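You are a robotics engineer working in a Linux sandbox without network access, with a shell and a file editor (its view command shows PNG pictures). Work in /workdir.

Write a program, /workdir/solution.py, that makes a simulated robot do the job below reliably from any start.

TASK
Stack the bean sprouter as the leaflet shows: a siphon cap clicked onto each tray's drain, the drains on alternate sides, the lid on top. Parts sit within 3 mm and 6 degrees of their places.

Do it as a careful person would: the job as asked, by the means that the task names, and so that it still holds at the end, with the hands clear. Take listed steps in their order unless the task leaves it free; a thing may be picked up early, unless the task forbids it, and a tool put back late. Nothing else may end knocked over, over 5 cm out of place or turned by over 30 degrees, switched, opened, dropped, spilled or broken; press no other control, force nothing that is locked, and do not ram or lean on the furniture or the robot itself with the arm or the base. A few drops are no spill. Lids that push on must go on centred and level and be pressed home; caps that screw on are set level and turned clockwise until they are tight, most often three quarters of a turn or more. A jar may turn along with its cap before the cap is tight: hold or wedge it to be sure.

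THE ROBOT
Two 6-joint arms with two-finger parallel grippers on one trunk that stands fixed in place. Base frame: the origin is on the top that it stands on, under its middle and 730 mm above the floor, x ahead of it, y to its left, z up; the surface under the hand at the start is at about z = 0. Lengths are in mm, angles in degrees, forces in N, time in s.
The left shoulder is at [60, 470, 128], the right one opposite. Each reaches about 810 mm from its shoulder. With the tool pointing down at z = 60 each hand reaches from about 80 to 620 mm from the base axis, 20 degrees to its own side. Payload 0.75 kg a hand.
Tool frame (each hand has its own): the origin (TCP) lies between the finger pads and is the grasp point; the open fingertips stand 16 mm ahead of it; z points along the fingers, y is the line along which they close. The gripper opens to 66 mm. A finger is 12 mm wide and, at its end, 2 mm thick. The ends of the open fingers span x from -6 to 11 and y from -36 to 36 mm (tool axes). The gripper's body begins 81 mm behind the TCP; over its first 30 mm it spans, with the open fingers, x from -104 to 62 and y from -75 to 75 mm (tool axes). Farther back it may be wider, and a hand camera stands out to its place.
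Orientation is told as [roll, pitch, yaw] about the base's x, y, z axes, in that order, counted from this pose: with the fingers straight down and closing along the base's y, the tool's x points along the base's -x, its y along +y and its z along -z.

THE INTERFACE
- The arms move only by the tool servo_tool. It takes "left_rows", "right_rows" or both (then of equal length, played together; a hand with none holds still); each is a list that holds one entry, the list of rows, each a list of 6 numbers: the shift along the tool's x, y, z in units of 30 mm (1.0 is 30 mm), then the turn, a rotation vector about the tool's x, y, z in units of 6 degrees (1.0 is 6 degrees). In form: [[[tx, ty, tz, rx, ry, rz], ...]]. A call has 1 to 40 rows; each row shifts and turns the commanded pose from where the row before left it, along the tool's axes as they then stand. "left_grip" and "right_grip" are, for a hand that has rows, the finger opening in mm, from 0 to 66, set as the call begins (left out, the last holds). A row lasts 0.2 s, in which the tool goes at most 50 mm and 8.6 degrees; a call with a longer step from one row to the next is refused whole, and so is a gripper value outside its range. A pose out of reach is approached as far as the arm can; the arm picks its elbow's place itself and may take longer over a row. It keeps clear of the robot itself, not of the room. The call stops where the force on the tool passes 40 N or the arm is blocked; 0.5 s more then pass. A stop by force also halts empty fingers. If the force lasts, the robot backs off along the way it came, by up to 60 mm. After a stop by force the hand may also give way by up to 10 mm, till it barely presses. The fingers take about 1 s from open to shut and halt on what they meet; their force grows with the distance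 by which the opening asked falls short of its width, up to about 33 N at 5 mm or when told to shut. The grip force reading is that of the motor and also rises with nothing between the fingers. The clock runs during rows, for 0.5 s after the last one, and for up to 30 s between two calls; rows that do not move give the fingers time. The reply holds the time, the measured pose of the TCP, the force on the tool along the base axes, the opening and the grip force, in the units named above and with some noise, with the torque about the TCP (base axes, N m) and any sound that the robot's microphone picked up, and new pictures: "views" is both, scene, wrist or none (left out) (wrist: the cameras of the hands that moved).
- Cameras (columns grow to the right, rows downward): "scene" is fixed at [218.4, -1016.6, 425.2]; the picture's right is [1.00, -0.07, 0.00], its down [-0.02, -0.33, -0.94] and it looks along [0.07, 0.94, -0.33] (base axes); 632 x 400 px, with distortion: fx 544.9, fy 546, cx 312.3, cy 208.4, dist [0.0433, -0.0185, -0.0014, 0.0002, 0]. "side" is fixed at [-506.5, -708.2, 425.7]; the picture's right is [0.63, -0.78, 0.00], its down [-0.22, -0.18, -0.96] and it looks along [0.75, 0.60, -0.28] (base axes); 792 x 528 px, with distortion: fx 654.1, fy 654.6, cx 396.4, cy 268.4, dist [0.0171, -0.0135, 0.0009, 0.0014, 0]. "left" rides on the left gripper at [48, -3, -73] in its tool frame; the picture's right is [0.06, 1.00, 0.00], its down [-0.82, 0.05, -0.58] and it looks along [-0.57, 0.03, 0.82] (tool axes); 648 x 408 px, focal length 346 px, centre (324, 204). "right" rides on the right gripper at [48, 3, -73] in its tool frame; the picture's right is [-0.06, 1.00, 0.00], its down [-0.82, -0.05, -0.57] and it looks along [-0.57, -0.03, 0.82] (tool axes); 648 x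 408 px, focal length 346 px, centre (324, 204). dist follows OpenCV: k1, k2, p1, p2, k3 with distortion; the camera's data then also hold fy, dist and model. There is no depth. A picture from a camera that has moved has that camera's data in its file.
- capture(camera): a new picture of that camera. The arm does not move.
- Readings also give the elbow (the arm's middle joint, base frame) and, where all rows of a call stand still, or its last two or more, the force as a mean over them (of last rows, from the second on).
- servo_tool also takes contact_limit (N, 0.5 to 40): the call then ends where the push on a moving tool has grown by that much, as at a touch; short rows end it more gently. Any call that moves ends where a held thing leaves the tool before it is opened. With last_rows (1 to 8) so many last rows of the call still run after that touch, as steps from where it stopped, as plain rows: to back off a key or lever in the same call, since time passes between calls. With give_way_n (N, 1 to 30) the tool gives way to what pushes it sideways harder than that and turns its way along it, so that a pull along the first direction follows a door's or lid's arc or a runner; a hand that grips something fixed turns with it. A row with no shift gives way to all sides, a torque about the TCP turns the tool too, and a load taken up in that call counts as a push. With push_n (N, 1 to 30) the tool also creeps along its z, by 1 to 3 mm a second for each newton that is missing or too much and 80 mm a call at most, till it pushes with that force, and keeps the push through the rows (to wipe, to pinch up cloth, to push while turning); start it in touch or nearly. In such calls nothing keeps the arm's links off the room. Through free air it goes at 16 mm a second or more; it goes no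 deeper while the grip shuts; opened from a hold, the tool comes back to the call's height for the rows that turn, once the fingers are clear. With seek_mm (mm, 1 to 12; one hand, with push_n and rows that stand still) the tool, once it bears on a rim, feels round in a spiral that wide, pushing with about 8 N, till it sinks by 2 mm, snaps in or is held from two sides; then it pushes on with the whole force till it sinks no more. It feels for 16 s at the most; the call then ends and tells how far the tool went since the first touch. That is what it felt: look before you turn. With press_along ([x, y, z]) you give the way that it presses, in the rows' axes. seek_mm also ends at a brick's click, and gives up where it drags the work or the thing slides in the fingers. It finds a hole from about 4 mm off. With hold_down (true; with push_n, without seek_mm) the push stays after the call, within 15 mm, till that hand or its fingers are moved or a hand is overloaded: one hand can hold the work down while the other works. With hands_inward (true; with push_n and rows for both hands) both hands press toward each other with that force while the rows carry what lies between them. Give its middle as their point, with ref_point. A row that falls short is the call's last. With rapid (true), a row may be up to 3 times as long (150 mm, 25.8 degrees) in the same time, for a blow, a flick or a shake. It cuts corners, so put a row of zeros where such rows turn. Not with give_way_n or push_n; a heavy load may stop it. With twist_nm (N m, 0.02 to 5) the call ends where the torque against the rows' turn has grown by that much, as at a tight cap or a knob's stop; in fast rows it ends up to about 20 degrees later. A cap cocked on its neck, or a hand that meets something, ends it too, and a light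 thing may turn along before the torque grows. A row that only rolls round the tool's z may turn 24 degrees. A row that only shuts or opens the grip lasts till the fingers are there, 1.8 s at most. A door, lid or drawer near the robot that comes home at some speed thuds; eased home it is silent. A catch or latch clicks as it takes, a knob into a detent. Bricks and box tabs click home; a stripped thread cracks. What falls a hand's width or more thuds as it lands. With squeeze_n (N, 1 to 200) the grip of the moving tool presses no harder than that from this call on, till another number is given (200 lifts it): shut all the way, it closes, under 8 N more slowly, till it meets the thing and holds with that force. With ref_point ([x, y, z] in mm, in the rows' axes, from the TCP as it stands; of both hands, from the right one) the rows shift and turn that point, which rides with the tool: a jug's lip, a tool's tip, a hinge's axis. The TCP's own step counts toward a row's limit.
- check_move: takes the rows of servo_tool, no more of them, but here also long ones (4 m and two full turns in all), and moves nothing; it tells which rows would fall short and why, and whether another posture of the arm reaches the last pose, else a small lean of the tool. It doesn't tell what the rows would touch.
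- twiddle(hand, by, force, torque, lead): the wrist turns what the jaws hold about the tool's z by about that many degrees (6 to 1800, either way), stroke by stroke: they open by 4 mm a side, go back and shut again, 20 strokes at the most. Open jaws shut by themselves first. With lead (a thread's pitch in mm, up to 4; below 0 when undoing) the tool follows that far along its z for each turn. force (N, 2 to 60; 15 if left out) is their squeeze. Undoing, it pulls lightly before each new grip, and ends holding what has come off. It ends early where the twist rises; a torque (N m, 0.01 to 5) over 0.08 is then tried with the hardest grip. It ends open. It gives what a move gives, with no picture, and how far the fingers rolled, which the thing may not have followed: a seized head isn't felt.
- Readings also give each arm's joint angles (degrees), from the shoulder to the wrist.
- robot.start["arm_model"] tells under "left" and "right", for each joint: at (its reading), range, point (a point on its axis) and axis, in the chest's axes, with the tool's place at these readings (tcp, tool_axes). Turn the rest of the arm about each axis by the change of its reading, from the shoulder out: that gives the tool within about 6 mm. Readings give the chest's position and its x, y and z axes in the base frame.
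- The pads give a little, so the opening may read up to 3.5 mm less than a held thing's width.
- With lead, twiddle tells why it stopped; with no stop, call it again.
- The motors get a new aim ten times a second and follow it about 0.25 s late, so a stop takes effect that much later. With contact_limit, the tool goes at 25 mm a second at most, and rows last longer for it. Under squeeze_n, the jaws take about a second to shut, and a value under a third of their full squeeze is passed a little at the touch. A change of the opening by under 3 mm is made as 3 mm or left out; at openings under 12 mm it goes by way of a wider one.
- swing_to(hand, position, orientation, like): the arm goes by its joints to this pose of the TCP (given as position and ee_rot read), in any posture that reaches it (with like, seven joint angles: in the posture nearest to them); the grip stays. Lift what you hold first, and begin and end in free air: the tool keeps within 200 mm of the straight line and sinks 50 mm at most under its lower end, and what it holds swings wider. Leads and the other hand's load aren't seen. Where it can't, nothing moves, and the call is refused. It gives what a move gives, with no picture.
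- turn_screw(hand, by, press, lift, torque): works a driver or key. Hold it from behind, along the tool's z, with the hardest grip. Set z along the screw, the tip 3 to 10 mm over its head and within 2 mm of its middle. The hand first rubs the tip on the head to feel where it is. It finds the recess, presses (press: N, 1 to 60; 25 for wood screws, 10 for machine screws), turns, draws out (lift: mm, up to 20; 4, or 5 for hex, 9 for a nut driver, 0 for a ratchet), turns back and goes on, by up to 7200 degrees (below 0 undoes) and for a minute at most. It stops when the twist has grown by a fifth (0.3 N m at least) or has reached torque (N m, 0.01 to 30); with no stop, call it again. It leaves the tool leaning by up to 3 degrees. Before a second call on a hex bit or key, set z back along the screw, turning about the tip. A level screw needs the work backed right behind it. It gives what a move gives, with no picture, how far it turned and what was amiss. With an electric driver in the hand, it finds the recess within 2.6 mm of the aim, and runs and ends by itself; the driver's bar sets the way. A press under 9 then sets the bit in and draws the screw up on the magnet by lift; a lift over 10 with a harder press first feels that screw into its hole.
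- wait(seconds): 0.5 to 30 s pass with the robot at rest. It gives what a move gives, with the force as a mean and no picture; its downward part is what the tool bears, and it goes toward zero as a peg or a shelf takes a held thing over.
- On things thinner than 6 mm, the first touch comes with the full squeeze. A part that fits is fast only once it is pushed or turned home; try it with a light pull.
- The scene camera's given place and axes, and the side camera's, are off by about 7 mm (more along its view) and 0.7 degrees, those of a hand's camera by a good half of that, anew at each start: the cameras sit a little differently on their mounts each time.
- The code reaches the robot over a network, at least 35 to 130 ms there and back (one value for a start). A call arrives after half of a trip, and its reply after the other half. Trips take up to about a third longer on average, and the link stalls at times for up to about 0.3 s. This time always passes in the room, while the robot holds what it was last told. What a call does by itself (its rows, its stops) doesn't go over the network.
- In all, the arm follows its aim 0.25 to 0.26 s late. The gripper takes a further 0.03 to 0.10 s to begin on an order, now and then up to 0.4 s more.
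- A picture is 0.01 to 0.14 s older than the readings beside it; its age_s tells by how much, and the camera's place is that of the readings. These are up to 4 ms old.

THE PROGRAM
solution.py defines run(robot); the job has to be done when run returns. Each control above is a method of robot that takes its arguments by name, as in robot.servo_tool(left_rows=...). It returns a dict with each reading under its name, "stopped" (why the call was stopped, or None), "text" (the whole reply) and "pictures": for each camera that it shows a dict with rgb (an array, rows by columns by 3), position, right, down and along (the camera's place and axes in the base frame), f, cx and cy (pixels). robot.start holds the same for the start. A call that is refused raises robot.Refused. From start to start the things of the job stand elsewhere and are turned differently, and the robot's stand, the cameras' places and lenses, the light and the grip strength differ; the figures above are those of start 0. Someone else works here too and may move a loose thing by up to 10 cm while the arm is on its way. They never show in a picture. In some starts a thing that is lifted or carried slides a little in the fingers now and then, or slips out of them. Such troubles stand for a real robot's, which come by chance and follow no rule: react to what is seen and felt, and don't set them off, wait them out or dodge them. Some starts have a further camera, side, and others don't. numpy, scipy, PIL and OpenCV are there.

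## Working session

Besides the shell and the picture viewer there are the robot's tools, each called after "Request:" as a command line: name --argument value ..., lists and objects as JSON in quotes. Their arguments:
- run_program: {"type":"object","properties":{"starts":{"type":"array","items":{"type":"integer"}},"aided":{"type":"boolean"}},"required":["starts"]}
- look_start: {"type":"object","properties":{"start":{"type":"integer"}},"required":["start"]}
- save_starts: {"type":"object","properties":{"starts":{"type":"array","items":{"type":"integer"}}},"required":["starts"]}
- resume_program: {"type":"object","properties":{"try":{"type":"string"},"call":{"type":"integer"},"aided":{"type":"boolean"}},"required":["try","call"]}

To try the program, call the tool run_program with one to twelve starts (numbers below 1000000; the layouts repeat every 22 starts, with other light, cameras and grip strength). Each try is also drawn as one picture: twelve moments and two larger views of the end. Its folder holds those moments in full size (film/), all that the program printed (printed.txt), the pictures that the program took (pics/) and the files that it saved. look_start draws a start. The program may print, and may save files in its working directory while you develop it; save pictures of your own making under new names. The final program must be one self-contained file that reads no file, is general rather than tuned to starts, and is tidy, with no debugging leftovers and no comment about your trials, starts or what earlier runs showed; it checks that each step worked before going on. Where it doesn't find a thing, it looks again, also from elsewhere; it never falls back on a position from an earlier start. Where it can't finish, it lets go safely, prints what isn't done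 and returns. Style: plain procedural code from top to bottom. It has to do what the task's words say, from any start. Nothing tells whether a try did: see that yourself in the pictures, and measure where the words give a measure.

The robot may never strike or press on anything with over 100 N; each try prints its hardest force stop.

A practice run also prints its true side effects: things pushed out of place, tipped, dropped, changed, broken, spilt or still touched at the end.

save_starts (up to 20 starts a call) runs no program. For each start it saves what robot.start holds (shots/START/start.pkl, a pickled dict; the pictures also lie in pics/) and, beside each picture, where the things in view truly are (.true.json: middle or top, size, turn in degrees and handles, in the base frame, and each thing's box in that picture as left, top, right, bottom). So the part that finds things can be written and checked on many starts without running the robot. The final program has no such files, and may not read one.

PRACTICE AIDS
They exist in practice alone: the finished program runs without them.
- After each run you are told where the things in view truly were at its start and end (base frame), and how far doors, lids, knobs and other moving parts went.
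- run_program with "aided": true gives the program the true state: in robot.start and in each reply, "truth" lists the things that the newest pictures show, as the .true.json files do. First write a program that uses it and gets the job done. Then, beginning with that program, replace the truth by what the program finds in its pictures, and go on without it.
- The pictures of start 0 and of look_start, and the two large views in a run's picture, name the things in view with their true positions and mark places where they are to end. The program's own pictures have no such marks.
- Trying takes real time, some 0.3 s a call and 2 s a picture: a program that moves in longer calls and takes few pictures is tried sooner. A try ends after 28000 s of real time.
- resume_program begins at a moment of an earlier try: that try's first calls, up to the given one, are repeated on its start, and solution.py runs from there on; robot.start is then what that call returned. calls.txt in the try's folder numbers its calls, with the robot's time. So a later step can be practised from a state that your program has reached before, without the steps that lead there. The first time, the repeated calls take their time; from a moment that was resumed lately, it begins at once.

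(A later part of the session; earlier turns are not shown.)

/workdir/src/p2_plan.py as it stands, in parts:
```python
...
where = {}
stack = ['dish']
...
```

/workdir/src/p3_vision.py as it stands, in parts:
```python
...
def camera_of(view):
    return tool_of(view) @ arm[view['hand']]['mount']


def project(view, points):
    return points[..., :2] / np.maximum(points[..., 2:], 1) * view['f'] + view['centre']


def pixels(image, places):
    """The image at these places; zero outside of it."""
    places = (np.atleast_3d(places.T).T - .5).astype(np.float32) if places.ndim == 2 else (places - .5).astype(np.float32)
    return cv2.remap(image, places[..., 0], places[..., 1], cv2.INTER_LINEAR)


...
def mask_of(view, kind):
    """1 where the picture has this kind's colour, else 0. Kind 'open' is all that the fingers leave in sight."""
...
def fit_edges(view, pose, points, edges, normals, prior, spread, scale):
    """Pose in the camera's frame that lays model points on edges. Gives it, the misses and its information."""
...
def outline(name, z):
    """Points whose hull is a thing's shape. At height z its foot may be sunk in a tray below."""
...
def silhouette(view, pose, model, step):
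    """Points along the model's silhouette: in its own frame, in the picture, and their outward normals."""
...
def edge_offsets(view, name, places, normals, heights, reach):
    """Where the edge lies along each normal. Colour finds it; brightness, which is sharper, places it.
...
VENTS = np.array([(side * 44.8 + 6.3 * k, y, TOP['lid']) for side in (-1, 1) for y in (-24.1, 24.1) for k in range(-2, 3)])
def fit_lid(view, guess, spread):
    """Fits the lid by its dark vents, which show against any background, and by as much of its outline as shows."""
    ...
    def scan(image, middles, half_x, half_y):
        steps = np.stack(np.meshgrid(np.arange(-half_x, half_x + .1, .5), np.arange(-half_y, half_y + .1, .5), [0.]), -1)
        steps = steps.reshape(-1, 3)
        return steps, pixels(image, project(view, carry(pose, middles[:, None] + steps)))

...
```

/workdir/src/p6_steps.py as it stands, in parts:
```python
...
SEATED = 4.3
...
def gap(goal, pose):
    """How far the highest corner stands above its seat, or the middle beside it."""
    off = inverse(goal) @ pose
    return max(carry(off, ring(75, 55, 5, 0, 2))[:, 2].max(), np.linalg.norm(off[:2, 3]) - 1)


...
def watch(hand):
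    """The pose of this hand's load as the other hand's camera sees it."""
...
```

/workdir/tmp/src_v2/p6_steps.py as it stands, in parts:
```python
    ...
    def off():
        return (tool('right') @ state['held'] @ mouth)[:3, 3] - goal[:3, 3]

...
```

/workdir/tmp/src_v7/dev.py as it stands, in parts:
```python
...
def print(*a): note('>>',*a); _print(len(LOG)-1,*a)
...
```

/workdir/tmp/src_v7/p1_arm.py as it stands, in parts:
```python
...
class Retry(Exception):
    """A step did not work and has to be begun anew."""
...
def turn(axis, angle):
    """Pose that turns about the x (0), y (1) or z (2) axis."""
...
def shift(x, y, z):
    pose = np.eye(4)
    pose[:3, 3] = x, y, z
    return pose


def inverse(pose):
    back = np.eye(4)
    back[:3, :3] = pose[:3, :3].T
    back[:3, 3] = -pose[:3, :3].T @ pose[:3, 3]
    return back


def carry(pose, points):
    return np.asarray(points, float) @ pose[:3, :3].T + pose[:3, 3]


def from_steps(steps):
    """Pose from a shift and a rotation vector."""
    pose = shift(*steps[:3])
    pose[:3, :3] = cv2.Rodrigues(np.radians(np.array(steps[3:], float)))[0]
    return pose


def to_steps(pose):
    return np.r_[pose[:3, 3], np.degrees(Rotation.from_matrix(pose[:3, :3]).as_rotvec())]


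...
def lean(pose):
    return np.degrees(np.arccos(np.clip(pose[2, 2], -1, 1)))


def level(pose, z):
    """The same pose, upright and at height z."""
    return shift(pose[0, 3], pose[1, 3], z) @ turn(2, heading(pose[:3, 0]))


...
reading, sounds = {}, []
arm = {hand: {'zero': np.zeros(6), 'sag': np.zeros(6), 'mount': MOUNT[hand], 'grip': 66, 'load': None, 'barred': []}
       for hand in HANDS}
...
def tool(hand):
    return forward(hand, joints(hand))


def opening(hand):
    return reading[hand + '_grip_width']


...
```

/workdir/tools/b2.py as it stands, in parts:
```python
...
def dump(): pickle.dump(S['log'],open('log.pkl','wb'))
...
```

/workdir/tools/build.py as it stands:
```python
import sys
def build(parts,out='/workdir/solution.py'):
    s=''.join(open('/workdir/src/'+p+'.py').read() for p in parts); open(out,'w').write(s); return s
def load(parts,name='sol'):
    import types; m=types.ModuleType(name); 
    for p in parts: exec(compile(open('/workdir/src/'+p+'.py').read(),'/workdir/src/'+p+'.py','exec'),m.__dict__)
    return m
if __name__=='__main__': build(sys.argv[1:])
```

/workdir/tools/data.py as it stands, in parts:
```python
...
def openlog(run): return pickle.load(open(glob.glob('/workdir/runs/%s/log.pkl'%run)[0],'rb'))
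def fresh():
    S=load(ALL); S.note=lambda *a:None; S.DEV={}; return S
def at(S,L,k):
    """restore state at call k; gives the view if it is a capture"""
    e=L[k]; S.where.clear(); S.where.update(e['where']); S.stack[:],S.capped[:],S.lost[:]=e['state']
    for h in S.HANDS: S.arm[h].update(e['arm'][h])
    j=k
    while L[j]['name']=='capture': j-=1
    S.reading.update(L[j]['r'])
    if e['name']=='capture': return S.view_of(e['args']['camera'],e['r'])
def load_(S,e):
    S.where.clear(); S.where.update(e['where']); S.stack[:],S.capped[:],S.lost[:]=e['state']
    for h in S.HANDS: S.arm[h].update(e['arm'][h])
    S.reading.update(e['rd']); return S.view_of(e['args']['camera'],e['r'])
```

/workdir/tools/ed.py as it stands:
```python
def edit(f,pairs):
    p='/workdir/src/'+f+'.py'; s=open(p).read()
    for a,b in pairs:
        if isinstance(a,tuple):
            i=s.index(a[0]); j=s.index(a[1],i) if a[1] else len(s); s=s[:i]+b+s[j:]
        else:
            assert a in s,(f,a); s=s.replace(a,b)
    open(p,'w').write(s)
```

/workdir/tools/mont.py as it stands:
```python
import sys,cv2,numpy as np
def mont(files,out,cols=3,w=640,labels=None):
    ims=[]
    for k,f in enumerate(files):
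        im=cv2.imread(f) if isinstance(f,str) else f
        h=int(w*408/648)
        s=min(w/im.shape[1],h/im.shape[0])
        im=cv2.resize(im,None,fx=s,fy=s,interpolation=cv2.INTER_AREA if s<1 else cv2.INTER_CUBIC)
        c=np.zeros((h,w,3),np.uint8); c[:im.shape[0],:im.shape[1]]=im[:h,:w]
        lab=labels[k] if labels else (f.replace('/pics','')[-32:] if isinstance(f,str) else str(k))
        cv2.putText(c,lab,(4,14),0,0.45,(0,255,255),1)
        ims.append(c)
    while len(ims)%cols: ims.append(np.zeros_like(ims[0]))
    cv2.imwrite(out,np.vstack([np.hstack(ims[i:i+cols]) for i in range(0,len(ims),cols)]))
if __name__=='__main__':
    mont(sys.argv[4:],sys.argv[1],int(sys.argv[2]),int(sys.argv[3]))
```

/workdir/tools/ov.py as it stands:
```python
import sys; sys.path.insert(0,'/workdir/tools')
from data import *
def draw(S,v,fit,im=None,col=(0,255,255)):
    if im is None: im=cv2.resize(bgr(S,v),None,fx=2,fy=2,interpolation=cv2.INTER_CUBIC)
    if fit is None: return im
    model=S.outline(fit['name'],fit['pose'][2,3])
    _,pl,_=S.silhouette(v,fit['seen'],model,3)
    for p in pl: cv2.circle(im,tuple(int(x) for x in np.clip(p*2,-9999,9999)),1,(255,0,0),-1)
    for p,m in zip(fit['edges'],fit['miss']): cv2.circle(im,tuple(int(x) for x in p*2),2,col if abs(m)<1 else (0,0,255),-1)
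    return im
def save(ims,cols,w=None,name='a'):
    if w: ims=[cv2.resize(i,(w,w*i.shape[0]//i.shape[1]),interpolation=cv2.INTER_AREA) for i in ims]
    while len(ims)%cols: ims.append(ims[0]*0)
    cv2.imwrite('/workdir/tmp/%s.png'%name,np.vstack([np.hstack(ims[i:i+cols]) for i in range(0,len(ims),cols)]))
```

```bash
cd /workdir; export OMP_NUM_THREADS=1; cat > tools/lid_cache.py <<'E'
import sys; sys.path.insert(0,'/workdir/tools')
from data import *
import os
out=[]
for pat in sys.argv[1:]:
    for d in sorted(glob.glob('/workdir/runs/'+pat)):
        run=os.path.basename(d)
        if not os.path.exists(d+'/log.pkl'): continue
        lines=open(d+'/notes.txt').read().split('\n') if os.path.exists(d+'/notes.txt') else open(d+'/printed.txt').read().split('\n')
        if not any('put the lid' in l for l in lines): continue
        L=openlog(run); step=''
        for l in lines:
            w=l.split()
            if len(w)<2 or not w[0].isdigit(): continue
            if w[1]=='==': step=' '.join(w[2:])
            k=int(w[0])
            if w[1]=='part' and 'lid' in step and L[k]['name']=='capture':
                j=k
                while L[j]['name']=='capture': j-=1
                e=dict(L[k]); e['rd']={a:b for a,b in L[j]['r'].items() if a not in('pictures','truth')}
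                out.append((run,k,e))
pickle.dump(out,open('/workdir/tmp/lid.pkl','wb')); print(len(out))
E
python3 tools/lid_cache.py '031*' '032*' '033*' '034*' '037*'; ls -la tmp/lid.pkl
cat > tools/ev_lid.py <<'E'
import sys; sys.path.insert(0,'/workdir/tools')
from ov import *
S=fresh(); D=pickle.load(open('/workdir/tmp/lid.pkl','rb')); R={}
def guess_of(S):
    h=[h for h in S.HANDS if S.arm[h]['load']=='lid']
    return S.tool(h[0])@S.arm[h[0]]['held'] if h else S.where['lid']
if __name__=='__main__':
    t0=time.time()
    for run,k,e in D:
        v=load_(S,e); g=guess_of(S)
        f=S.fit_lid(v,g,(6,6,6,3,3,3))
        T={n:t for t in e['r'].get('truth') or [] for n in ('lid','orange') if n in t['name']}
        if len(T)<2: continue
        eye=S.carry(S.inverse(g),S.camera_of(v)[:3,3])
        R[run,k]=dict(eye=eye,match=f['match'] if f else 0,c=f and S.carry(f['pose'],[0,0,14]),lean=f and S.lean(f['pose']),T=T,pose=f and f['pose'])
    pickle.dump(R,open('/workdir/tmp/lid_%s.pkl'%sys.argv[1],'wb'))
    print('time each',(time.time()-t0)/len(D))
    # per run offsets (camera error) are taken out by the median
    E=[]
    for run in sorted({r for r,_ in R}):
        keys=[k for k in R if k[0]==run and R[k]['match']>0]
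        d={k:R[k]['c']-R[k]['T']['lid']['centre'] for k in keys}; m=np.median(list(d.values()),0)
        for k in keys: R[k]['err']=d[k]-m; E.append(np.r_[d[k]-m,R[k]['lean']-R[k]['T']['lid']['tilt'],R[k]['match']])
    E=np.array(E); print(len(R),'none',sum(r['match']==0 for r in R.values()),'rms',np.sqrt((E[:,:4]**2).mean(0)),'match',np.percentile(E[:,4],[0,2,10,50]))
    for k,r in R.items():
        if r['match']<float(sys.argv[2]) or np.abs(r['err']).max()>1.9 or abs(r['lean']-r['T']['lid']['tilt'])>1.5: print(k,'eye',r['eye'].round(),'m %.2f'%r['match'],r.get('err'),r['lean'] and '%.1f'%r['lean'],r['T']['lid']['tilt'])
E
python3 tools/ev_lid.py old .43
```

```text
412
-rw-r--r-- 1 agent agent 328821544 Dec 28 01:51 tmp/lid.pkl
time each 0.029932677745819092
412 none 0 rms [0.34 0.39 0.43 0.58] match [0.28 0.42 0.5  0.75]
('032_start56', 440) eye [ 196. -159.  184.] m 0.68 [0.02 0.12 0.24] 0.5 2
('034_start93', 468) eye [240. -45. 175.] m 0.42 [ 0.06  0.17 -0.24] 0.8 0
('037_start114', 415) eye [235. -10. 194.] m 0.28 [ 1.29 -1.25  0.39] 2.7 2
('037_start117', 415) eye [256.   2. 157.] m 0.35 [-0.69 -1.63 -2.1 ] 1.3 1
('037_start117', 448) eye [261.   1. 164.] m 0.38 [-0.63 -1.72 -2.82] 0.6 0
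('037_start117', 487) eye [259.   6. 185.] m 0.40 [-0.74 -1.71 -3.04] 0.1 1
('037_start118', 458) eye [212.  10. 228.] m 0.72 [-0.12 -0.17  2.55] 3.5 0
('037_start120', 409) eye [228.  -7. 216.] m 0.42 [ 0.02  0.17 -0.19] 0.2 1
('037_start120', 413) eye [227.  -4. 217.] m 0.38 [0.74 0.58 0.46] 0.6 1
('037_start120', 439) eye [261.  -3. 151.] m 0.40 [-0.46 -0.34  0.79] 2.0 2
('037_start120', 472) eye [-263.    6.  172.] m 0.42 [ 0.31 -0.42  0.02] 0.1 1
('037_start120', 473) eye [-263.    7.  173.] m 0.40 [ 0.32 -0.4   0.09] 0.1 1
('037_start120', 539) eye [-255.    7.  180.] m 0.40 [-0.34  0.13  0.24] 2.7 2
```

```bash
cd /workdir; export OMP_NUM_THREADS=1; cat > tools/show_lid.py <<'E'
import sys; sys.path.insert(0,'/workdir/tools')
from ev_lid import *
ims=[]
for run,k,e in D:
    if '%s:%d'%(run,k) not in sys.argv: continue
    v=load_(S,e); g=guess_of(S); f=S.fit_lid(v,g,(6,6,6,3,3,3))
    im=cv2.resize(bgr(S,v),None,fx=4,fy=4,interpolation=cv2.INTER_CUBIC)
    c=(S.project(v,S.carry(S.inverse(S.camera_of(v))@g,[0,0,0]))*4).astype(int)
    if f:
        _,pl,_=S.silhouette(v,f['seen'],S.outline('lid',g[2,3]),6)
        for p in np.vstack([pl,S.project(v,S.carry(f['seen'],S.VENTS))]): cv2.circle(im,tuple(int(x) for x in p*4),1,(255,0,0),-1)
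        for p,m in zip(f['edges'],f['miss']): cv2.circle(im,tuple(int(x) for x in p*4),2,(0,200,0) if abs(m)<.6 else (0,0,255),-1)
    im=cv2.getRectSubPix(im,(960,640),tuple(map(float,c)))
    cv2.putText(im,'%s:%d'%(run,k),(5,30),0,1,(255,255,255),2); ims.append(im)
save(ims,2,900)
E
python3 tools/show_lid.py 037_start114:415 037_start117:448 037_start118:458 037_start120:413
```

```text
(no output)
```

View /workdir/tmp/a.png

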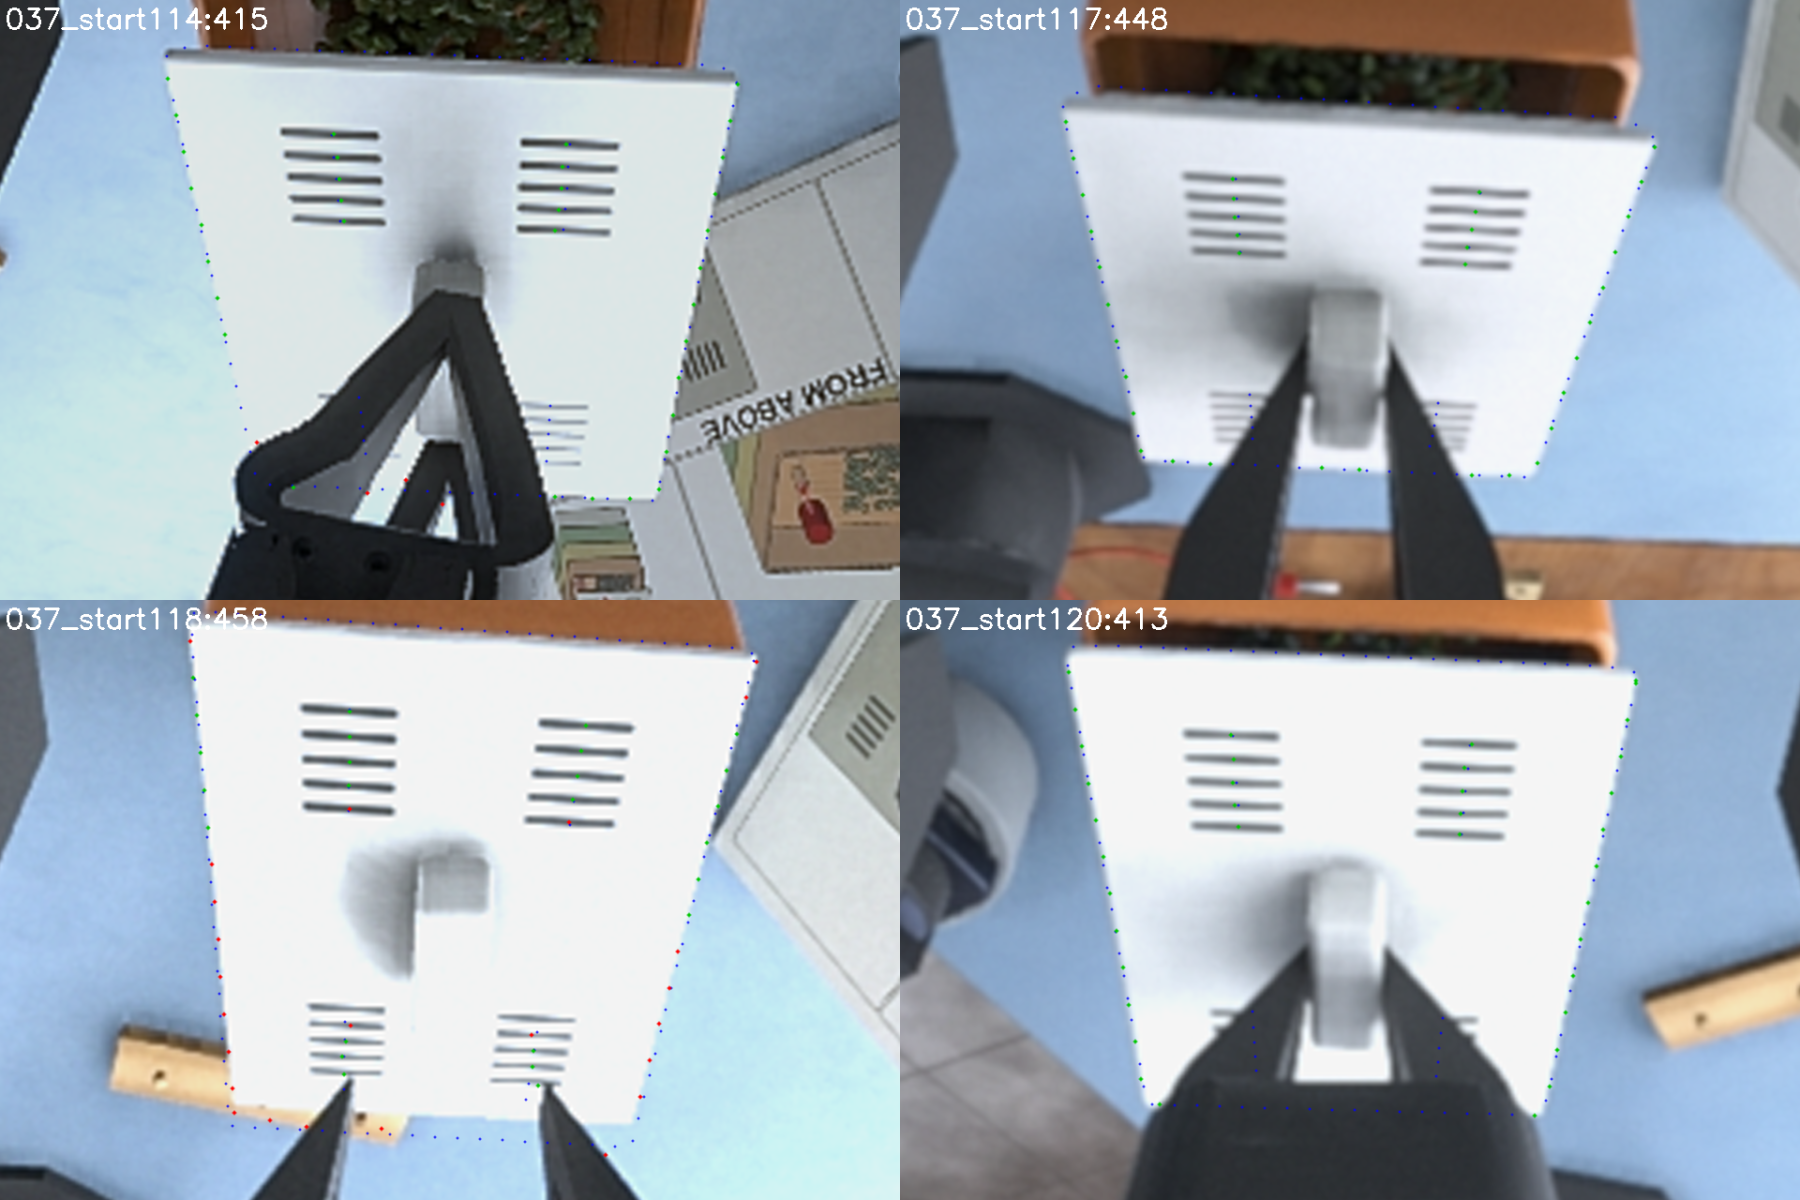

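```bash
cd /workdir; export OMP_NUM_THREADS=1; cat > tmp/t.py <<'E'
import sys; sys.path.insert(0,'/workdir/tools')
from ev_lid import *
for run,k,e in D:
    if '%s:%d'%(run,k) not in sys.argv: continue
    v=load_(S,e); g=guess_of(S); f=S.fit_lid(v,g,(6,6,6,3,3,3))
    print(run,k,S.to_steps(S.inverse(g)@f['pose']),v['f']); print(f['miss'][:20].reshape(-1,2).T); print(f['miss'][20:])
E
python3 tmp/t.py 037_start114:415 037_start117:448 037_start120:413 037_start120:472
```

```text
037_start114 415 [-2.55 -1.12 -5.92 -1.62  0.67  0.03] 345.5
[[ 2.29  1.79  1.44  1.49  1.09 -1.02 -0.83 -0.8  -1.   -0.53]
 [-0.07 -0.06 -0.08 -0.11 -0.07  0.04  0.11  0.1   0.06  0.14]]
[-0.35 -0.06 -0.04  0.06  0.07  0.21  0.23  0.31  0.27 -0.05 -0.23 -0.14  0.28 -0.13  0.08 -3.44  2.75 -1.07 -0.41  2.29  0.09  0.2  -0.02  0.23 -0.35 -0.2  -0.09 -0.04]
037_start117 448 [-1.41 -0.16 -1.17 -0.01  0.06 -0.28] 345.5
[[ 0.28  0.62  0.32  0.06  0.07  0.4   0.61  0.84  0.91  0.85]
 [-0.02  0.    0.06  0.14  0.21 -0.27 -0.16 -0.1  -0.02  0.1 ]]
[-0.19 -0.11 -0.05 -0.02 -0.11 -0.05 -0.1   0.06 -0.14  0.18  0.36 -0.12  0.11  0.07 -0.27  0.01 -0.21  0.01  0.16  0.    0.06  0.21  0.08  0.12 -0.05  0.2 ]
037_start120 413 [ 0.89 -0.19  0.41 -0.15 -0.28  0.06] 345.5
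[[ 0.39  0.83  0.78  1.08 -0.31  0.29  0.99  0.96  0.16  0.49]
 [-0.06 -0.08  0.01  0.11  0.16 -0.2  -0.18 -0.08 -0.01  0.1 ]]
[-0.16  0.   -0.2   0.06  0.2   0.08  0.11  0.02 -0.07 -0.03 -0.06 -0.04  0.04  0.03 -0.42 -0.17  0.02  0.16  0.23  0.25  0.24  0.02 -0.08  0.01  0.05  0.08 -0.24]
037_start120 472 [-0.24  0.21 -0.44  0.14 -0.06  0.11] 345.5
[[ 0.68 -0.04  0.27  0.97 -0.04  0.1   0.57  0.47 -0.88  0.38]
 [ 0.06 -0.05 -0.06 -0.04 -0.17  0.14  0.07  0.05 -0.03 -0.03]]
[-0.05 -0.09 -0.18 -0.06  0.06 -0.11  0.02 -0.1   0.06  0.01  0.24 -0.04 -0.17  0.09  0.    0.58 -0.11 -0.19 -0.03 -0.12  0.19  0.18  0.17  0.14 -0.   -0.07  0.08]
```

```bash
cd /workdir; export OMP_NUM_THREADS=1; cp -r src tmp/src_v8; cat > tmp/e.py <<'E'
import sys; sys.path.insert(0,'/workdir/tools')
from ed import edit
edit('p3_vision',[(('def fit_lid(view, guess, spread):','def round_drain'),'''def scan(view, pose, image, middles, half_x, half_y):
    """A grid of level steps, and what the image has at these steps from each of a thing's points."""
    steps = np.stack(np.meshgrid(np.arange(-half_x, half_x + .1, .5), np.arange(-half_y, half_y + .1, .5), [0.]), -1)
    steps = steps.reshape(-1, 3)
    return steps, pixels(image, project(view, carry(pose, middles[:, None] + steps)))


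def fit_vents(view, guess, tilt, spread):
    """Fits the lid by its dark vents and by as much of its rim as shows, beginning at this tilt from the guess."""
    grey, prior = view['rgb'].mean(2).astype(np.float32), inverse(camera_of(view)) @ guess
    dark = 1 - (grey + 1) / (cv2.morphologyEx(grey, cv2.MORPH_CLOSE, np.ones((9, 9))) + 1)
    pose, model = prior @ turn(1, tilt), outline('lid', guess[2, 3])
    for blur, reach in ((4, 24), (1, 5)):
        steps, seen = scan(view, pose, cv2.GaussianBlur(dark * grey, (0, 0), blur), VENTS, reach, reach)
        pose = pose @ shift(*steps[np.sqrt(np.abs(seen)).sum(0).argmax()])
    for scale in (2, .7, .5, .5):
        steps, seen = scan(view, pose, cv2.GaussianBlur(dark, (0, 0), 1), VENTS, 2.5, 2 * scale)
        middles = VENTS + np.repeat(steps[seen.reshape(4, 5, -1).sum(1).argmax(1)], 5, 0)
        steps, seen = scan(view, pose, grey, middles, 3.5, 13.5)
        least, usual = np.percentile(seen[:, (np.abs(steps) > [2.7, 12.7, 1]).any(1)], [5, 50], axis=1)
        weight = np.maximum(scan(view, pose, dark, middles, 3.5, 13.5)[1] - .08, 0)
        good = (least > .7 * usual) & (usual > .5 * usual.max()) & (weight.mean(1) > .02)
        if good.sum() < 8:
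            return None
        middles = middles[good] + weight[good] @ steps / weight[good].sum(1)[:, None]
        vents = (np.repeat(VENTS[good], 2, 0), np.repeat(project(view, carry(pose, middles)), 2, 0),
                 np.tile(np.eye(2), (good.sum(), 1)))
        points, places, normals = silhouette(view, pose, model, 10)
        offset, strength = edge_offsets(view, 'lid', places, normals, points[:, 2], 3)
        clear = (strength > 30) & (points[:, 2] > 8) & (pixels(mask_of(view, 'open'), places)[0] > .9) & (scale < 1)
        rim = points[clear], (places + normals * offset[:, None])[clear], normals[clear]
        pose, miss, information = fit_edges(view, pose, *map(np.vstack, zip(vents, rim)), prior, np.array(spread, float), scale)
    match = np.sum(1 / (1 + miss ** 2)) / (2 * len(VENTS) + np.sum(points[:, 2] > 8))
    return {'view': view, 'name': 'lid', 'seen': pose, 'pose': camera_of(view) @ pose, 'information': information,
            'match': match, 'whole': match, 'edges': np.vstack([vents[1], rim[1]]), 'miss': miss}


def fit_lid(view, guess, spread):
    """The best of several fits of the lid's vents, as a row of them also fits one slot off."""
    fits = [fit_vents(view, guess, tilt, spread) for tilt in (0, -3, 3, -6, 6)]
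    return max(filter(None, fits), key=lambda fit: fit['match'], default=None)


''')])
E
python3 tmp/e.py; python3 tools/ev_lid.py new .5
```

```text
time each 0.1479841447570949
412 none 0 rms [0.33 0.38 0.4  0.56] match [0.47 0.51 0.61 0.72]
('032_start44', 398) eye [ 204. -163.  168.] m 0.49 [ 0.12 -0.07 -0.38] 0.4 1
('032_start47', 435) eye [ 181. -135.  200.] m 0.47 [-0.44 -1.04 -0.74] 0.8 1
('032_start47', 443) eye [ 179. -143.  213.] m 0.47 [-0.01  0.82  0.33] 0.4 0
('037_start117', 415) eye [256.   2. 157.] m 0.61 [-0.72 -1.45 -2.08] 1.3 1
('037_start117', 448) eye [261.   1. 164.] m 0.63 [-0.63 -1.54 -2.8 ] 0.6 0
('037_start117', 487) eye [259.   6. 185.] m 0.64 [-0.75 -1.5  -3.  ] 0.2 1
```

```bash
cd /workdir; export OMP_NUM_THREADS=1; cat > tmp/t.py <<'E'
import sys; sys.path.insert(0,'/workdir/tools')
from ev_lid import *
A=pickle.load(open('/workdir/tmp/lid_old.pkl','rb')); B=pickle.load(open('/workdir/tmp/lid_new.pkl','rb'))
d=np.array([S.to_steps(S.inverse(A[k]['pose'])@B[k]['pose']) for k in A]); print('mean',d.mean(0),'sd',d.std(0))
for k,x in zip(A,d):
    if np.abs(x).max()>.8: print(k,x,'%.2f %.2f'%(A[k]['match'],B[k]['match']),'lean %.1f %.1f T%d'%(A[k]['lean'],B[k]['lean'],B[k]['T']['lid']['tilt']))
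rng=np.random.default_rng(0); bad=0; n=0
for run,k,e in D[::2]:
    v=load_(S,e); p=B[run,k]['pose']; off=rng.uniform(-1,1,6)*[9,9,6,5,7,4]
    f=S.fit_lid(v,p@S.from_steps(off),(6,6,6,3,3,3)); n+=1
    x=f and S.to_steps(S.inverse(p)@f['pose'])
    if not f or np.abs(x).max()>1: bad+=1; print(run,k,B[run,k]['eye'].round(),off,x,f and '%.2f'%f['match'])
print(bad,n)
m=[]
for run,k,e in D[::4]:
    v=load_(S,e); p=B[run,k]['pose']; a=rng.uniform(0,6.3); r=rng.uniform(45,150)
    f=S.fit_lid(v,p@S.shift(r*np.cos(a),r*np.sin(a),0),(6,6,6,3,3,3))
    if f: m.append((round(f['match'],2),round(np.linalg.norm((f['pose']-p)[:3,3]))))
print(sorted(m)[::-1][:12],len(m))
E
python3 tmp/t.py
```

```text
mean [-0.03 -0.05  0.04 -0.01  0.   -0.01] sd [0.17 0.21 0.19 0.05 0.18 0.04]
('033_start82', 430) [-0.65 -0.81  0.64 -0.13  0.1  -0.16] 0.70 0.77 lean 0.5 0.7 T0
('037_start108', 409) [-0.53 -0.84  0.6  -0.15  0.15 -0.12] 0.72 0.72 lean 0.0 0.2 T1
('037_start108', 415) [-0.62 -1.03  0.72 -0.18  0.19 -0.12] 0.70 0.73 lean 0.4 0.6 T0
('037_start118', 458) [ 1.04 -0.13 -2.4  -0.07 -3.42  0.1 ] 0.72 0.90 lean 3.5 0.3 T0
031_start40 482 [ -12. -219.  225.] [ 7.69  8.42 -5.82  3.64  6.74  3.66] [ 3.97 10.63 -9.94  2.49  0.97  1.02] 0.63
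032_start44 396 [ 204. -164.  171.] [-1.68  7.38 -5.48  3.23 -1.18  2.64] [-6.4   6.62 -7.18  3.4   3.07  4.32] 0.35
032_start44 422 [ 199. -163.  178.] [ 7.99 -6.72  4.38 -4.41 -1.67 -0.56] [12.56 -6.32  7.36 -2.89 -3.16 -4.38] 0.49
032_start46 408 [-219. -142.  174.] [ 0.42 -7.4   5.78  0.71 -6.91  2.18] [-2.99 -3.83  4.56 -1.26 -1.8  -1.33] 0.56
032_start46 433 [-215. -141.  184.] [ 1.4   1.84  5.55 -4.28 -0.    1.95] [-11.96  -4.38   6.61  -3.23   2.59   3.66] 0.55
032_start47 435 [ 181. -135.  200.] [-5.81 -2.01 -5.25  2.26 -5.77 -0.84] [-1.51  2.44 -3.27  0.95 -1.03 -0.83] 0.46
032_start47 443 [ 179. -143.  213.] [ 6.72 -0.5   4.95  2.66  5.81 -2.98] [ 1.26 -2.5   4.05 -0.67  1.93  0.87] 0.42
032_start47 487 [ 172. -140.  222.] [-7.33  1.42 -3.63  3.08 -0.16  3.91] [-3.4   2.57 -5.77  3.69  5.92  5.44] 0.45
032_start56 426 [ 195. -165.  155.] [-1.37  1.55 -4.53  4.34  2.58  2.59] [-5.94  6.55 -4.55  2.88  5.12  4.86] 0.50
032_start56 465 [ 197. -157.  183.] [ 4.55 -1.09  1.06 -3.73  3.17 -1.76] [ 6.28 -5.89  5.92 -2.94 -4.33 -3.96] 0.59
032_start59 484 [ 218. -143.  184.] [ 5.21  1.02 -3.33  0.58 -6.83  1.7 ] [-1.85  2.84 -3.66  1.08 -1.65 -1.2 ] 0.55
033_start76 376 [260.  -8. 158.] [ 0.11  5.68 -3.4  -4.25  0.71 -2.47] None None
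033_start80 356 [ 208. -151.  184.] [-3.48 -4.84  1.81 -2.35  5.07 -1.83] [ 1.23  4.48 -1.64 -2.55  0.82  1.06] 0.46
034_start100 412 [ 196. -171.  181.] [ 6.33  7.   -5.09 -4.91 -2.9  -0.79] [-1.92 -0.39 -0.91 -2.49 -2.97 -2.94] 0.43
034_start103 444 [ 217. -129.  183.] [ 8.1  -8.45 -5.21 -4.72  2.32 -2.24] [ 6.84 -4.48  6.93 -3.37 -2.85 -3.45] 0.46
034_start79 426 [ -38. -216.  208.] [ 8.21  3.9   4.95  4.42  4.23 -3.02] [ 0.07  0.3   0.75  1.76 -0.07 -0.16] 0.61
034_start88 373 [ 196. -166.  171.] [ 8.85  7.55 -2.52  3.14 -5.74  3.3 ] [-2.19  4.09 -3.99  1.34 -1.59 -1.33] 0.51
034_start88 402 [ 194. -164.  182.] [ 1.66 -5.27  1.32 -4.86 -5.44 -2.71] [ 5.8  -5.39  5.36 -2.51 -4.53 -4.41] 0.58
034_start93 455 [244. -40. 165.] [ 4.81 -3.12  4.28 -5.    1.85 -1.59] [ 5.71 -0.31  2.59 -5.16  0.63 -0.75] 0.42
037_start108 409 [-168. -187.  182.] [-3.77  5.22 -2.7  -4.26  2.57  2.39] [ 0.95 -0.65  0.3  -1.16  3.54  3.93] 0.50
037_start117 415 [256.   2. 157.] [-3.2  -0.3  -4.72  0.67 -5.66 -2.87] [-0.39  0.97 -2.59 -0.47 -2.56 -0.99] 0.47
037_start117 448 [261.   1. 164.] [ 5.42 -4.61 -5.26  1.02 -4.95 -3.58] [ 0.41  0.82 -2.59  0.11 -2.97 -0.96] 0.47
037_start117 487 [259.   6. 185.] [-5.92 -0.1  -1.71  3.32 -0.43  0.44] [-0.27 -0.3   0.99  4.72 -1.45  1.19] 0.43
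037_start118 426 [218.   9. 217.] [ 1.7   0.71 -5.88  2.84 -1.62 -3.15] [ 0.2   0.37 -1.88  0.69 -1.99 -0.34] 0.56
037_start118 458 [212.  10. 228.] [ 7.31  3.65 -3.52  4.66 -2.21  2.59] [-0.51 -0.    2.25  5.68  0.08  0.9 ] 0.59
037_start120 472 [-263.    6.  172.] [-4.16 -2.36  4.17 -4.98  5.46 -1.32] [-7.61  0.41  1.55 -5.04  2.01  0.64] 0.43
037_start120 539 [-255.    7.  180.] [ 5.14 -3.72 -5.32 -2.63  0.64  3.02] [ 0.34  0.11 -2.07 -4.37 -0.58  1.73] 0.39
27 206
[(np.float64(0.53), 49), (np.float64(0.42), 51), (np.float64(0.41), 55), (np.float64(0.4), 90), (np.float64(0.39), 64), (np.float64(0.38), 92), (np.float64(0.36), 100), (np.float64(0.36), 95), (np.float64(0.36), 71), (np.float64(0.36), 37), (np.float64(0.35), 84), (np.float64(0.34), 87)] 26
```

```bash
cd /workdir; export OMP_NUM_THREADS=1; cat > tmp/e.py <<'E'
import sys; sys.path.insert(0,'/workdir/tools')
from ed import edit
edit('p3_vision',[('def fit_vents(view, guess, tilt, spread):','def fit_vents(view, guess, spread, tilt, reach):'),
('for blur, reach in ((4, 24), (1, 5)):','for blur, far in ((4, 24), (1, 8 - reach)):'),
('VENTS, reach, reach)','VENTS, far, far)'),
('for scale in (2, .7, .5, .5):','for near, scale in ((reach, 4), (reach, 2), (2, .7), (2, .5), (2, .5)):'),
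('VENTS, 2.5, 2 * scale)','VENTS, near, 2 * scale)'),
('[fit_vents(view, guess, tilt, spread) for tilt in (0, -3, 3, -6, 6)]','[fit_vents(view, guess, spread, tilt, reach) for tilt in (0, -4, 4) for reach in (3, 8)]')])
E
python3 tmp/e.py; python3 tools/ev_lid.py new .5; python3 tmp/t.py
```

```text
time each 0.19134162641266017
412 none 0 rms [0.33 0.38 0.4  0.56] match [0.47 0.51 0.61 0.72]
('032_start44', 398) eye [ 204. -163.  168.] m 0.49 [ 0.15 -0.01 -0.38] 0.4 1
('032_start47', 435) eye [ 181. -135.  200.] m 0.47 [-0.43 -1.03 -0.72] 0.8 1
('032_start47', 443) eye [ 179. -143.  213.] m 0.47 [-0.01  0.81  0.33] 0.4 0
('032_start47', 448) eye [ 177. -143.  226.] m 0.50 [-0.44 -0.08  0.24] 0.4 0
('037_start117', 415) eye [256.   2. 157.] m 0.61 [-0.69 -1.48 -2.08] 1.3 1
('037_start117', 448) eye [261.   1. 164.] m 0.63 [-0.62 -1.55 -2.79] 0.6 0
('037_start117', 487) eye [259.   6. 185.] m 0.64 [-0.74 -1.5  -2.98] 0.2 1
mean [-0.03 -0.05  0.04 -0.01  0.   -0.01] sd [0.17 0.2  0.19 0.05 0.18 0.04]
('037_start108', 409) [-0.53 -0.83  0.6  -0.14  0.14 -0.12] 0.72 0.72 lean 0.0 0.2 T1
('037_start108', 415) [-0.63 -1.03  0.72 -0.17  0.19 -0.13] 0.70 0.73 lean 0.4 0.6 T0
('037_start118', 458) [ 1.05 -0.13 -2.4  -0.06 -3.42  0.09] 0.72 0.90 lean 3.5 0.3 T0
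032_start46 408 [-219. -142.  174.] [ 0.42 -7.4   5.78  0.71 -6.91  2.18] [-2.95 -3.79  4.53 -1.25 -1.81 -1.33] 0.56
032_start47 435 [ 181. -135.  200.] [-5.81 -2.01 -5.25  2.26 -5.77 -0.84] [-1.76  2.7  -3.66  1.06 -1.1  -0.83] 0.46
032_start47 443 [ 179. -143.  213.] [ 6.72 -0.5   4.95  2.66  5.81 -2.98] [ 1.07 -2.29  4.02 -0.54  2.21  0.84] 0.41
032_start59 484 [ 218. -143.  184.] [ 5.21  1.02 -3.33  0.58 -6.83  1.7 ] [-1.87  2.86 -3.68  1.09 -1.65 -1.2 ] 0.55
034_start88 373 [ 196. -166.  171.] [ 8.85  7.55 -2.52  3.14 -5.74  3.3 ] [-2.64  4.42 -4.34  1.34 -1.37 -1.3 ] 0.53
037_start117 415 [256.   2. 157.] [-3.2  -0.3  -4.72  0.67 -5.66 -2.87] [-0.35  0.99 -2.55 -0.56 -2.58 -0.99] 0.46
037_start117 448 [261.   1. 164.] [ 5.42 -4.61 -5.26  1.02 -4.95 -3.58] [ 0.56  0.76 -2.42  0.05 -2.89 -0.86] 0.47
037_start118 426 [218.   9. 217.] [ 1.7   0.71 -5.88  2.84 -1.62 -3.15] [ 0.16  0.42 -2.1   0.61 -2.14 -0.41] 0.56
8 206
[(np.float64(0.52), 48), (np.float64(0.42), 51), (np.float64(0.41), 55), (np.float64(0.39), 64), (np.float64(0.39), 48), (np.float64(0.38), 92), (np.float64(0.38), 90), (np.float64(0.37), 84), (np.float64(0.37), 35), (np.float64(0.36), 95), (np.float64(0.36), 71), (np.float64(0.35), 100)] 22
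```

```bash
cd /workdir; export OMP_NUM_THREADS=1; cat > tmp/t.py <<'E'
import sys; sys.path.insert(0,'/workdir/tools')
from data import *
S=fresh(); L=openlog('037_start120')
at(S,L,520); held=S.arm['right']['held']; 
for k in range(513,543):
    at(S,L,k); p=S.tool('right')@held; e=L[k]
    T=[(t['name'][:12],t['centre'],t['tilt']) for t in e['r'].get('truth') or [] if 'lid' in t['name'] or 'orange' in t['name']] if e['name']=='capture' else ''
    print(k,e['name'][:7],p[:3,3].round(1),S.to_steps(S.inverse(S.level(p,0))@p)[3:5].round(1),S.opening('right'),S.reading['right_contact_force'],T)
E
python3 tmp/t.py
```

```text
513 capture [209.6  14.1 165.1] [0.8 0.8] 15.4 [-7.7, -24.4, -9.6] [('orange sprou', [207.0, 8.0, 142.0], 0), ('vented sprou', [211.0, 13.0, 181.0], 0)]
514 servo_t [206.4  12.3 159.7] [0.5 0.8] 15.2 [9.6, 30.7, 10.1] 
515 servo_t [206.4  11.2 159. ] [0.5 0.5] 15.2 [8.7, 30.1, 9.0] 
516 capture [206.4  11.2 159. ] [0.5 0.5] 15.2 [8.7, 30.1, 9.0] [('orange sprou', [208.0, 10.0, 142.0], 0), ('vented sprou', [208.0, 10.0, 175.0], 0)]
517 capture [206.4  11.2 159. ] [0.5 0.5] 15.2 [8.7, 30.1, 9.0] [('orange sprou', [208.0, 10.0, 142.0], 0), ('vented sprou', [208.0, 10.0, 175.0], 0)]
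518 servo_t [206.2  11.1 159.1] [0.5 0.6] 15.2 [7.8, 26.3, 7.3] 
519 capture [206.2  11.1 159.1] [0.5 0.6] 15.2 [7.8, 26.3, 7.3] [('orange sprou', [208.0, 10.0, 142.0], 0), ('vented sprou', [207.0, 10.0, 175.0], 0)]
520 servo_t [206.9  11.5 162.8] [0.3 0.8] 15.2 [-8.8, -26.4, -11.9] 
521 servo_t [208.2  11.2 162.8] [0.2 0.2] 15.2 [-8.5, -27.7, -12.4] 
522 servo_t [208.   10.8 161.2] [-0.  -0.1] 15.2 [7.7, 30.9, 9.2] 
523 servo_t [208.3  10.7 161.3] [-0. -0.] 15.2 [8.4, 26.1, 6.0] 
524 servo_t [208.3  10.5 161.6] [ 0.1 -0. ] 15.2 [1.5, 7.4, -3.7] 
525 servo_t [209.5  17.1 164.5] [-0.2  0.6] 15.2 [-6.6, -28.9, -11.0] 
526 servo_t [208.9  16.6 163.4] [-0.1  0.4] 15.2 [-4.9, -26.3, -8.6] 
527 servo_t [208.9  16.8 163.2] [0.  0.5] 15.2 [-1.3, -10.2, 1.1] 
528 servo_t [207.8  17.  163.3] [0.2 0.2] 15.2 [-6.5, -28.8, -8.6] 
529 servo_t [207.7  16.9 163. ] [0.2 0.3] 15.2 [8.4, 25.8, 9.9] 
530 servo_t [205.8  16.7 163. ] [-0.1  0.2] 15.2 [7.8, 22.9, 8.3] 
531 servo_t [204.4  13.6 161.5] [-0.2 -0.1] 15.4 [9.5, 30.5, 12.5] 
532 servo_t [204.5  13.9 161.7] [-0.2 -0.3] 15.4 [-4.2, -17.4, -4.1] 
533 servo_t [205.8  14.3 165. ] [0.  0.1] 15.4 [1.1, 5.5, -0.8] 
534 servo_t [205.6  14.2 161.9] [-0.  -0.1] 15.4 [7.8, 28.2, 11.8] 
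535 servo_t [205.7  14.1 161.9] [-0.  -0.1] 15.4 [6.3, 24.4, 9.7] 
536 servo_t [206.6  14.  161.7] [-0.  -0.1] 15.4 [4.7, 17.5, 6.3] 
537 servo_t [206.9  13.8 161.7] [-0.  -0.1] 15.4 [3.8, 17.1, 4.3] 
538 servo_t [207.1  13.2 162.4] [-0.1 -0.1] 36.3 [3.4, 10.6, 1.5] 
539 capture [207.1  13.2 162.4] [-0.1 -0.1] 36.3 [3.4, 10.6, 1.5] [('orange sprou', [206.0, 11.0, 142.0], 0), ('vented sprou', [209.0, 13.0, 177.0], 2)]
540 servo_t [207.3  13.1 162.6] [-0.1 -0.1] 36.3 [1.9, 9.3, 1.9] 
541 servo_t [208.1  12.6 196.7] [ 0.1 -1. ] 36.3 [-3.8, -12.4, -5.2] 
542 capture [208.1  12.6 196.7] [ 0.1 -1. ] 36.3 [-3.8, -12.4, -5.2] [('orange sprou', [206.0, 11.0, 142.0], 0), ('vented sprou', [209.0, 13.0, 177.0], 2)]
```

```bash
cd /workdir; export OMP_NUM_THREADS=1; cat > tmp/e.py <<'E'
import sys; sys.path.insert(0,'/workdir/tools')
from ed import edit
edit('p6_steps',[("fit['match'] > .4 else None\n\n\ndef watch","fit['match'] > (.3 if name == 'lid' else .4) else None\n\n\ndef watch"),
("""        watch(hand)
        for sway in (2.5, -2, 0):
            pose = level(middle, goal[2, 3] + 2) @ shift(sway, sway, 0)
""","""        z = min(watch(hand)[2, 3], goal[2, 3])
        for sway in (2.5, -2, 0):
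            pose = level(middle, z + 2) @ shift(sway, sway, 0)
"""),
("""        if np.linalg.norm((lid - middle)[:2, 3]) < 1.3:
""","""        if np.linalg.norm((lid - middle)[:2, 3]) < 1.3 and gap(level(middle, goal[2, 3]), lid) < SEATED:
"""),
("""    if pose is None or gap(goal, pose) > SEATED:
        miss(name)
    where[name] = facing""","""    if pose is None:
        miss(name)
    if gap(goal, pose) > SEATED:
        where[name] = pose
        raise Retry('the %s has not stayed in its seat' % name)
    where[name] = facing"""),
])
E
python3 tmp/e.py; cat tools/ev_survey.py tools/ev_survey_cache.py; cat > tmp/t.py <<'E'
import sys; sys.path.insert(0,'/workdir/tools')
from ov import *
S=fresh(); L=openlog('037_start104'); ims=[]
for k,e in enumerate(L):
    if e['name']=='capture' and e['args']['camera']=='right' and len(ims)<12:
        im=e['r']['pictures']['right']['rgb'][...,::-1].copy(); cv2.putText(im,str(k),(5,30),0,1,(0,0,255),2); ims.append(im)
save(ims,3,600)
E
python3 tmp/t.py
```

```text
import sys; sys.path.insert(0,'/workdir/tools')
from data import *
for f in sorted(sum((glob.glob('/workdir/tmp/sv/%s.pkl'%p) for p in sys.argv[1:]),[])):
    S=fresh(); V,T=pickle.load(open(f,'rb')); t=time.time(); S.make_sense_of(V); ok=S.note_caps(V); row=f[16:-4]+' %.0fs'%(time.time()-t)
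    for n in list(S.TOP)+['rack','leaflet']:
        if n not in S.where: row+=' %s MISSING'%n; continue
        if n not in T: continue
        d=np.linalg.norm((S.where[n]-T[n])[:2,3]); a=S.wrap(S.heading(S.where[n][:3,0])-S.heading(T[n][:3,0])); a=a if n in S.TRAYS else S.wrap(2*a)/2
        row+=' %s %.0f/%.0f'%(n[0],d,a)
    C=[np.array(T[k]['centre']) for k in T if k.startswith('cap')]
    print(row,'caps',ok,[round(min(np.linalg.norm(S.where[c][:3,3]-x) for x in C)) for c in S.loose_caps()],flush=True)
import sys; sys.path.insert(0,'/workdir/tools')
from data import *
import os
# caches the survey pictures of each run under tmp/sv/
os.makedirs('/workdir/tmp/sv',exist_ok=True)
for pat in sys.argv[1:]:
    for d in sorted(glob.glob('/workdir/runs/'+pat)):
        run=os.path.basename(d)
        if os.path.exists('/workdir/tmp/sv/%s.pkl'%run): continue
        L=openlog(run); S=fresh(); V=[]
        for k,e in enumerate(L[:48]):
            if e['name']=='capture' and not e['where']:
                S.reading.update(L[k-1]['r']); V.append(S.view_of(e['args']['camera'],e['r']))
        pickle.dump((V,true_poses(S,L[:48])),open('/workdir/tmp/sv/%s.pkl'%run,'wb'))
```

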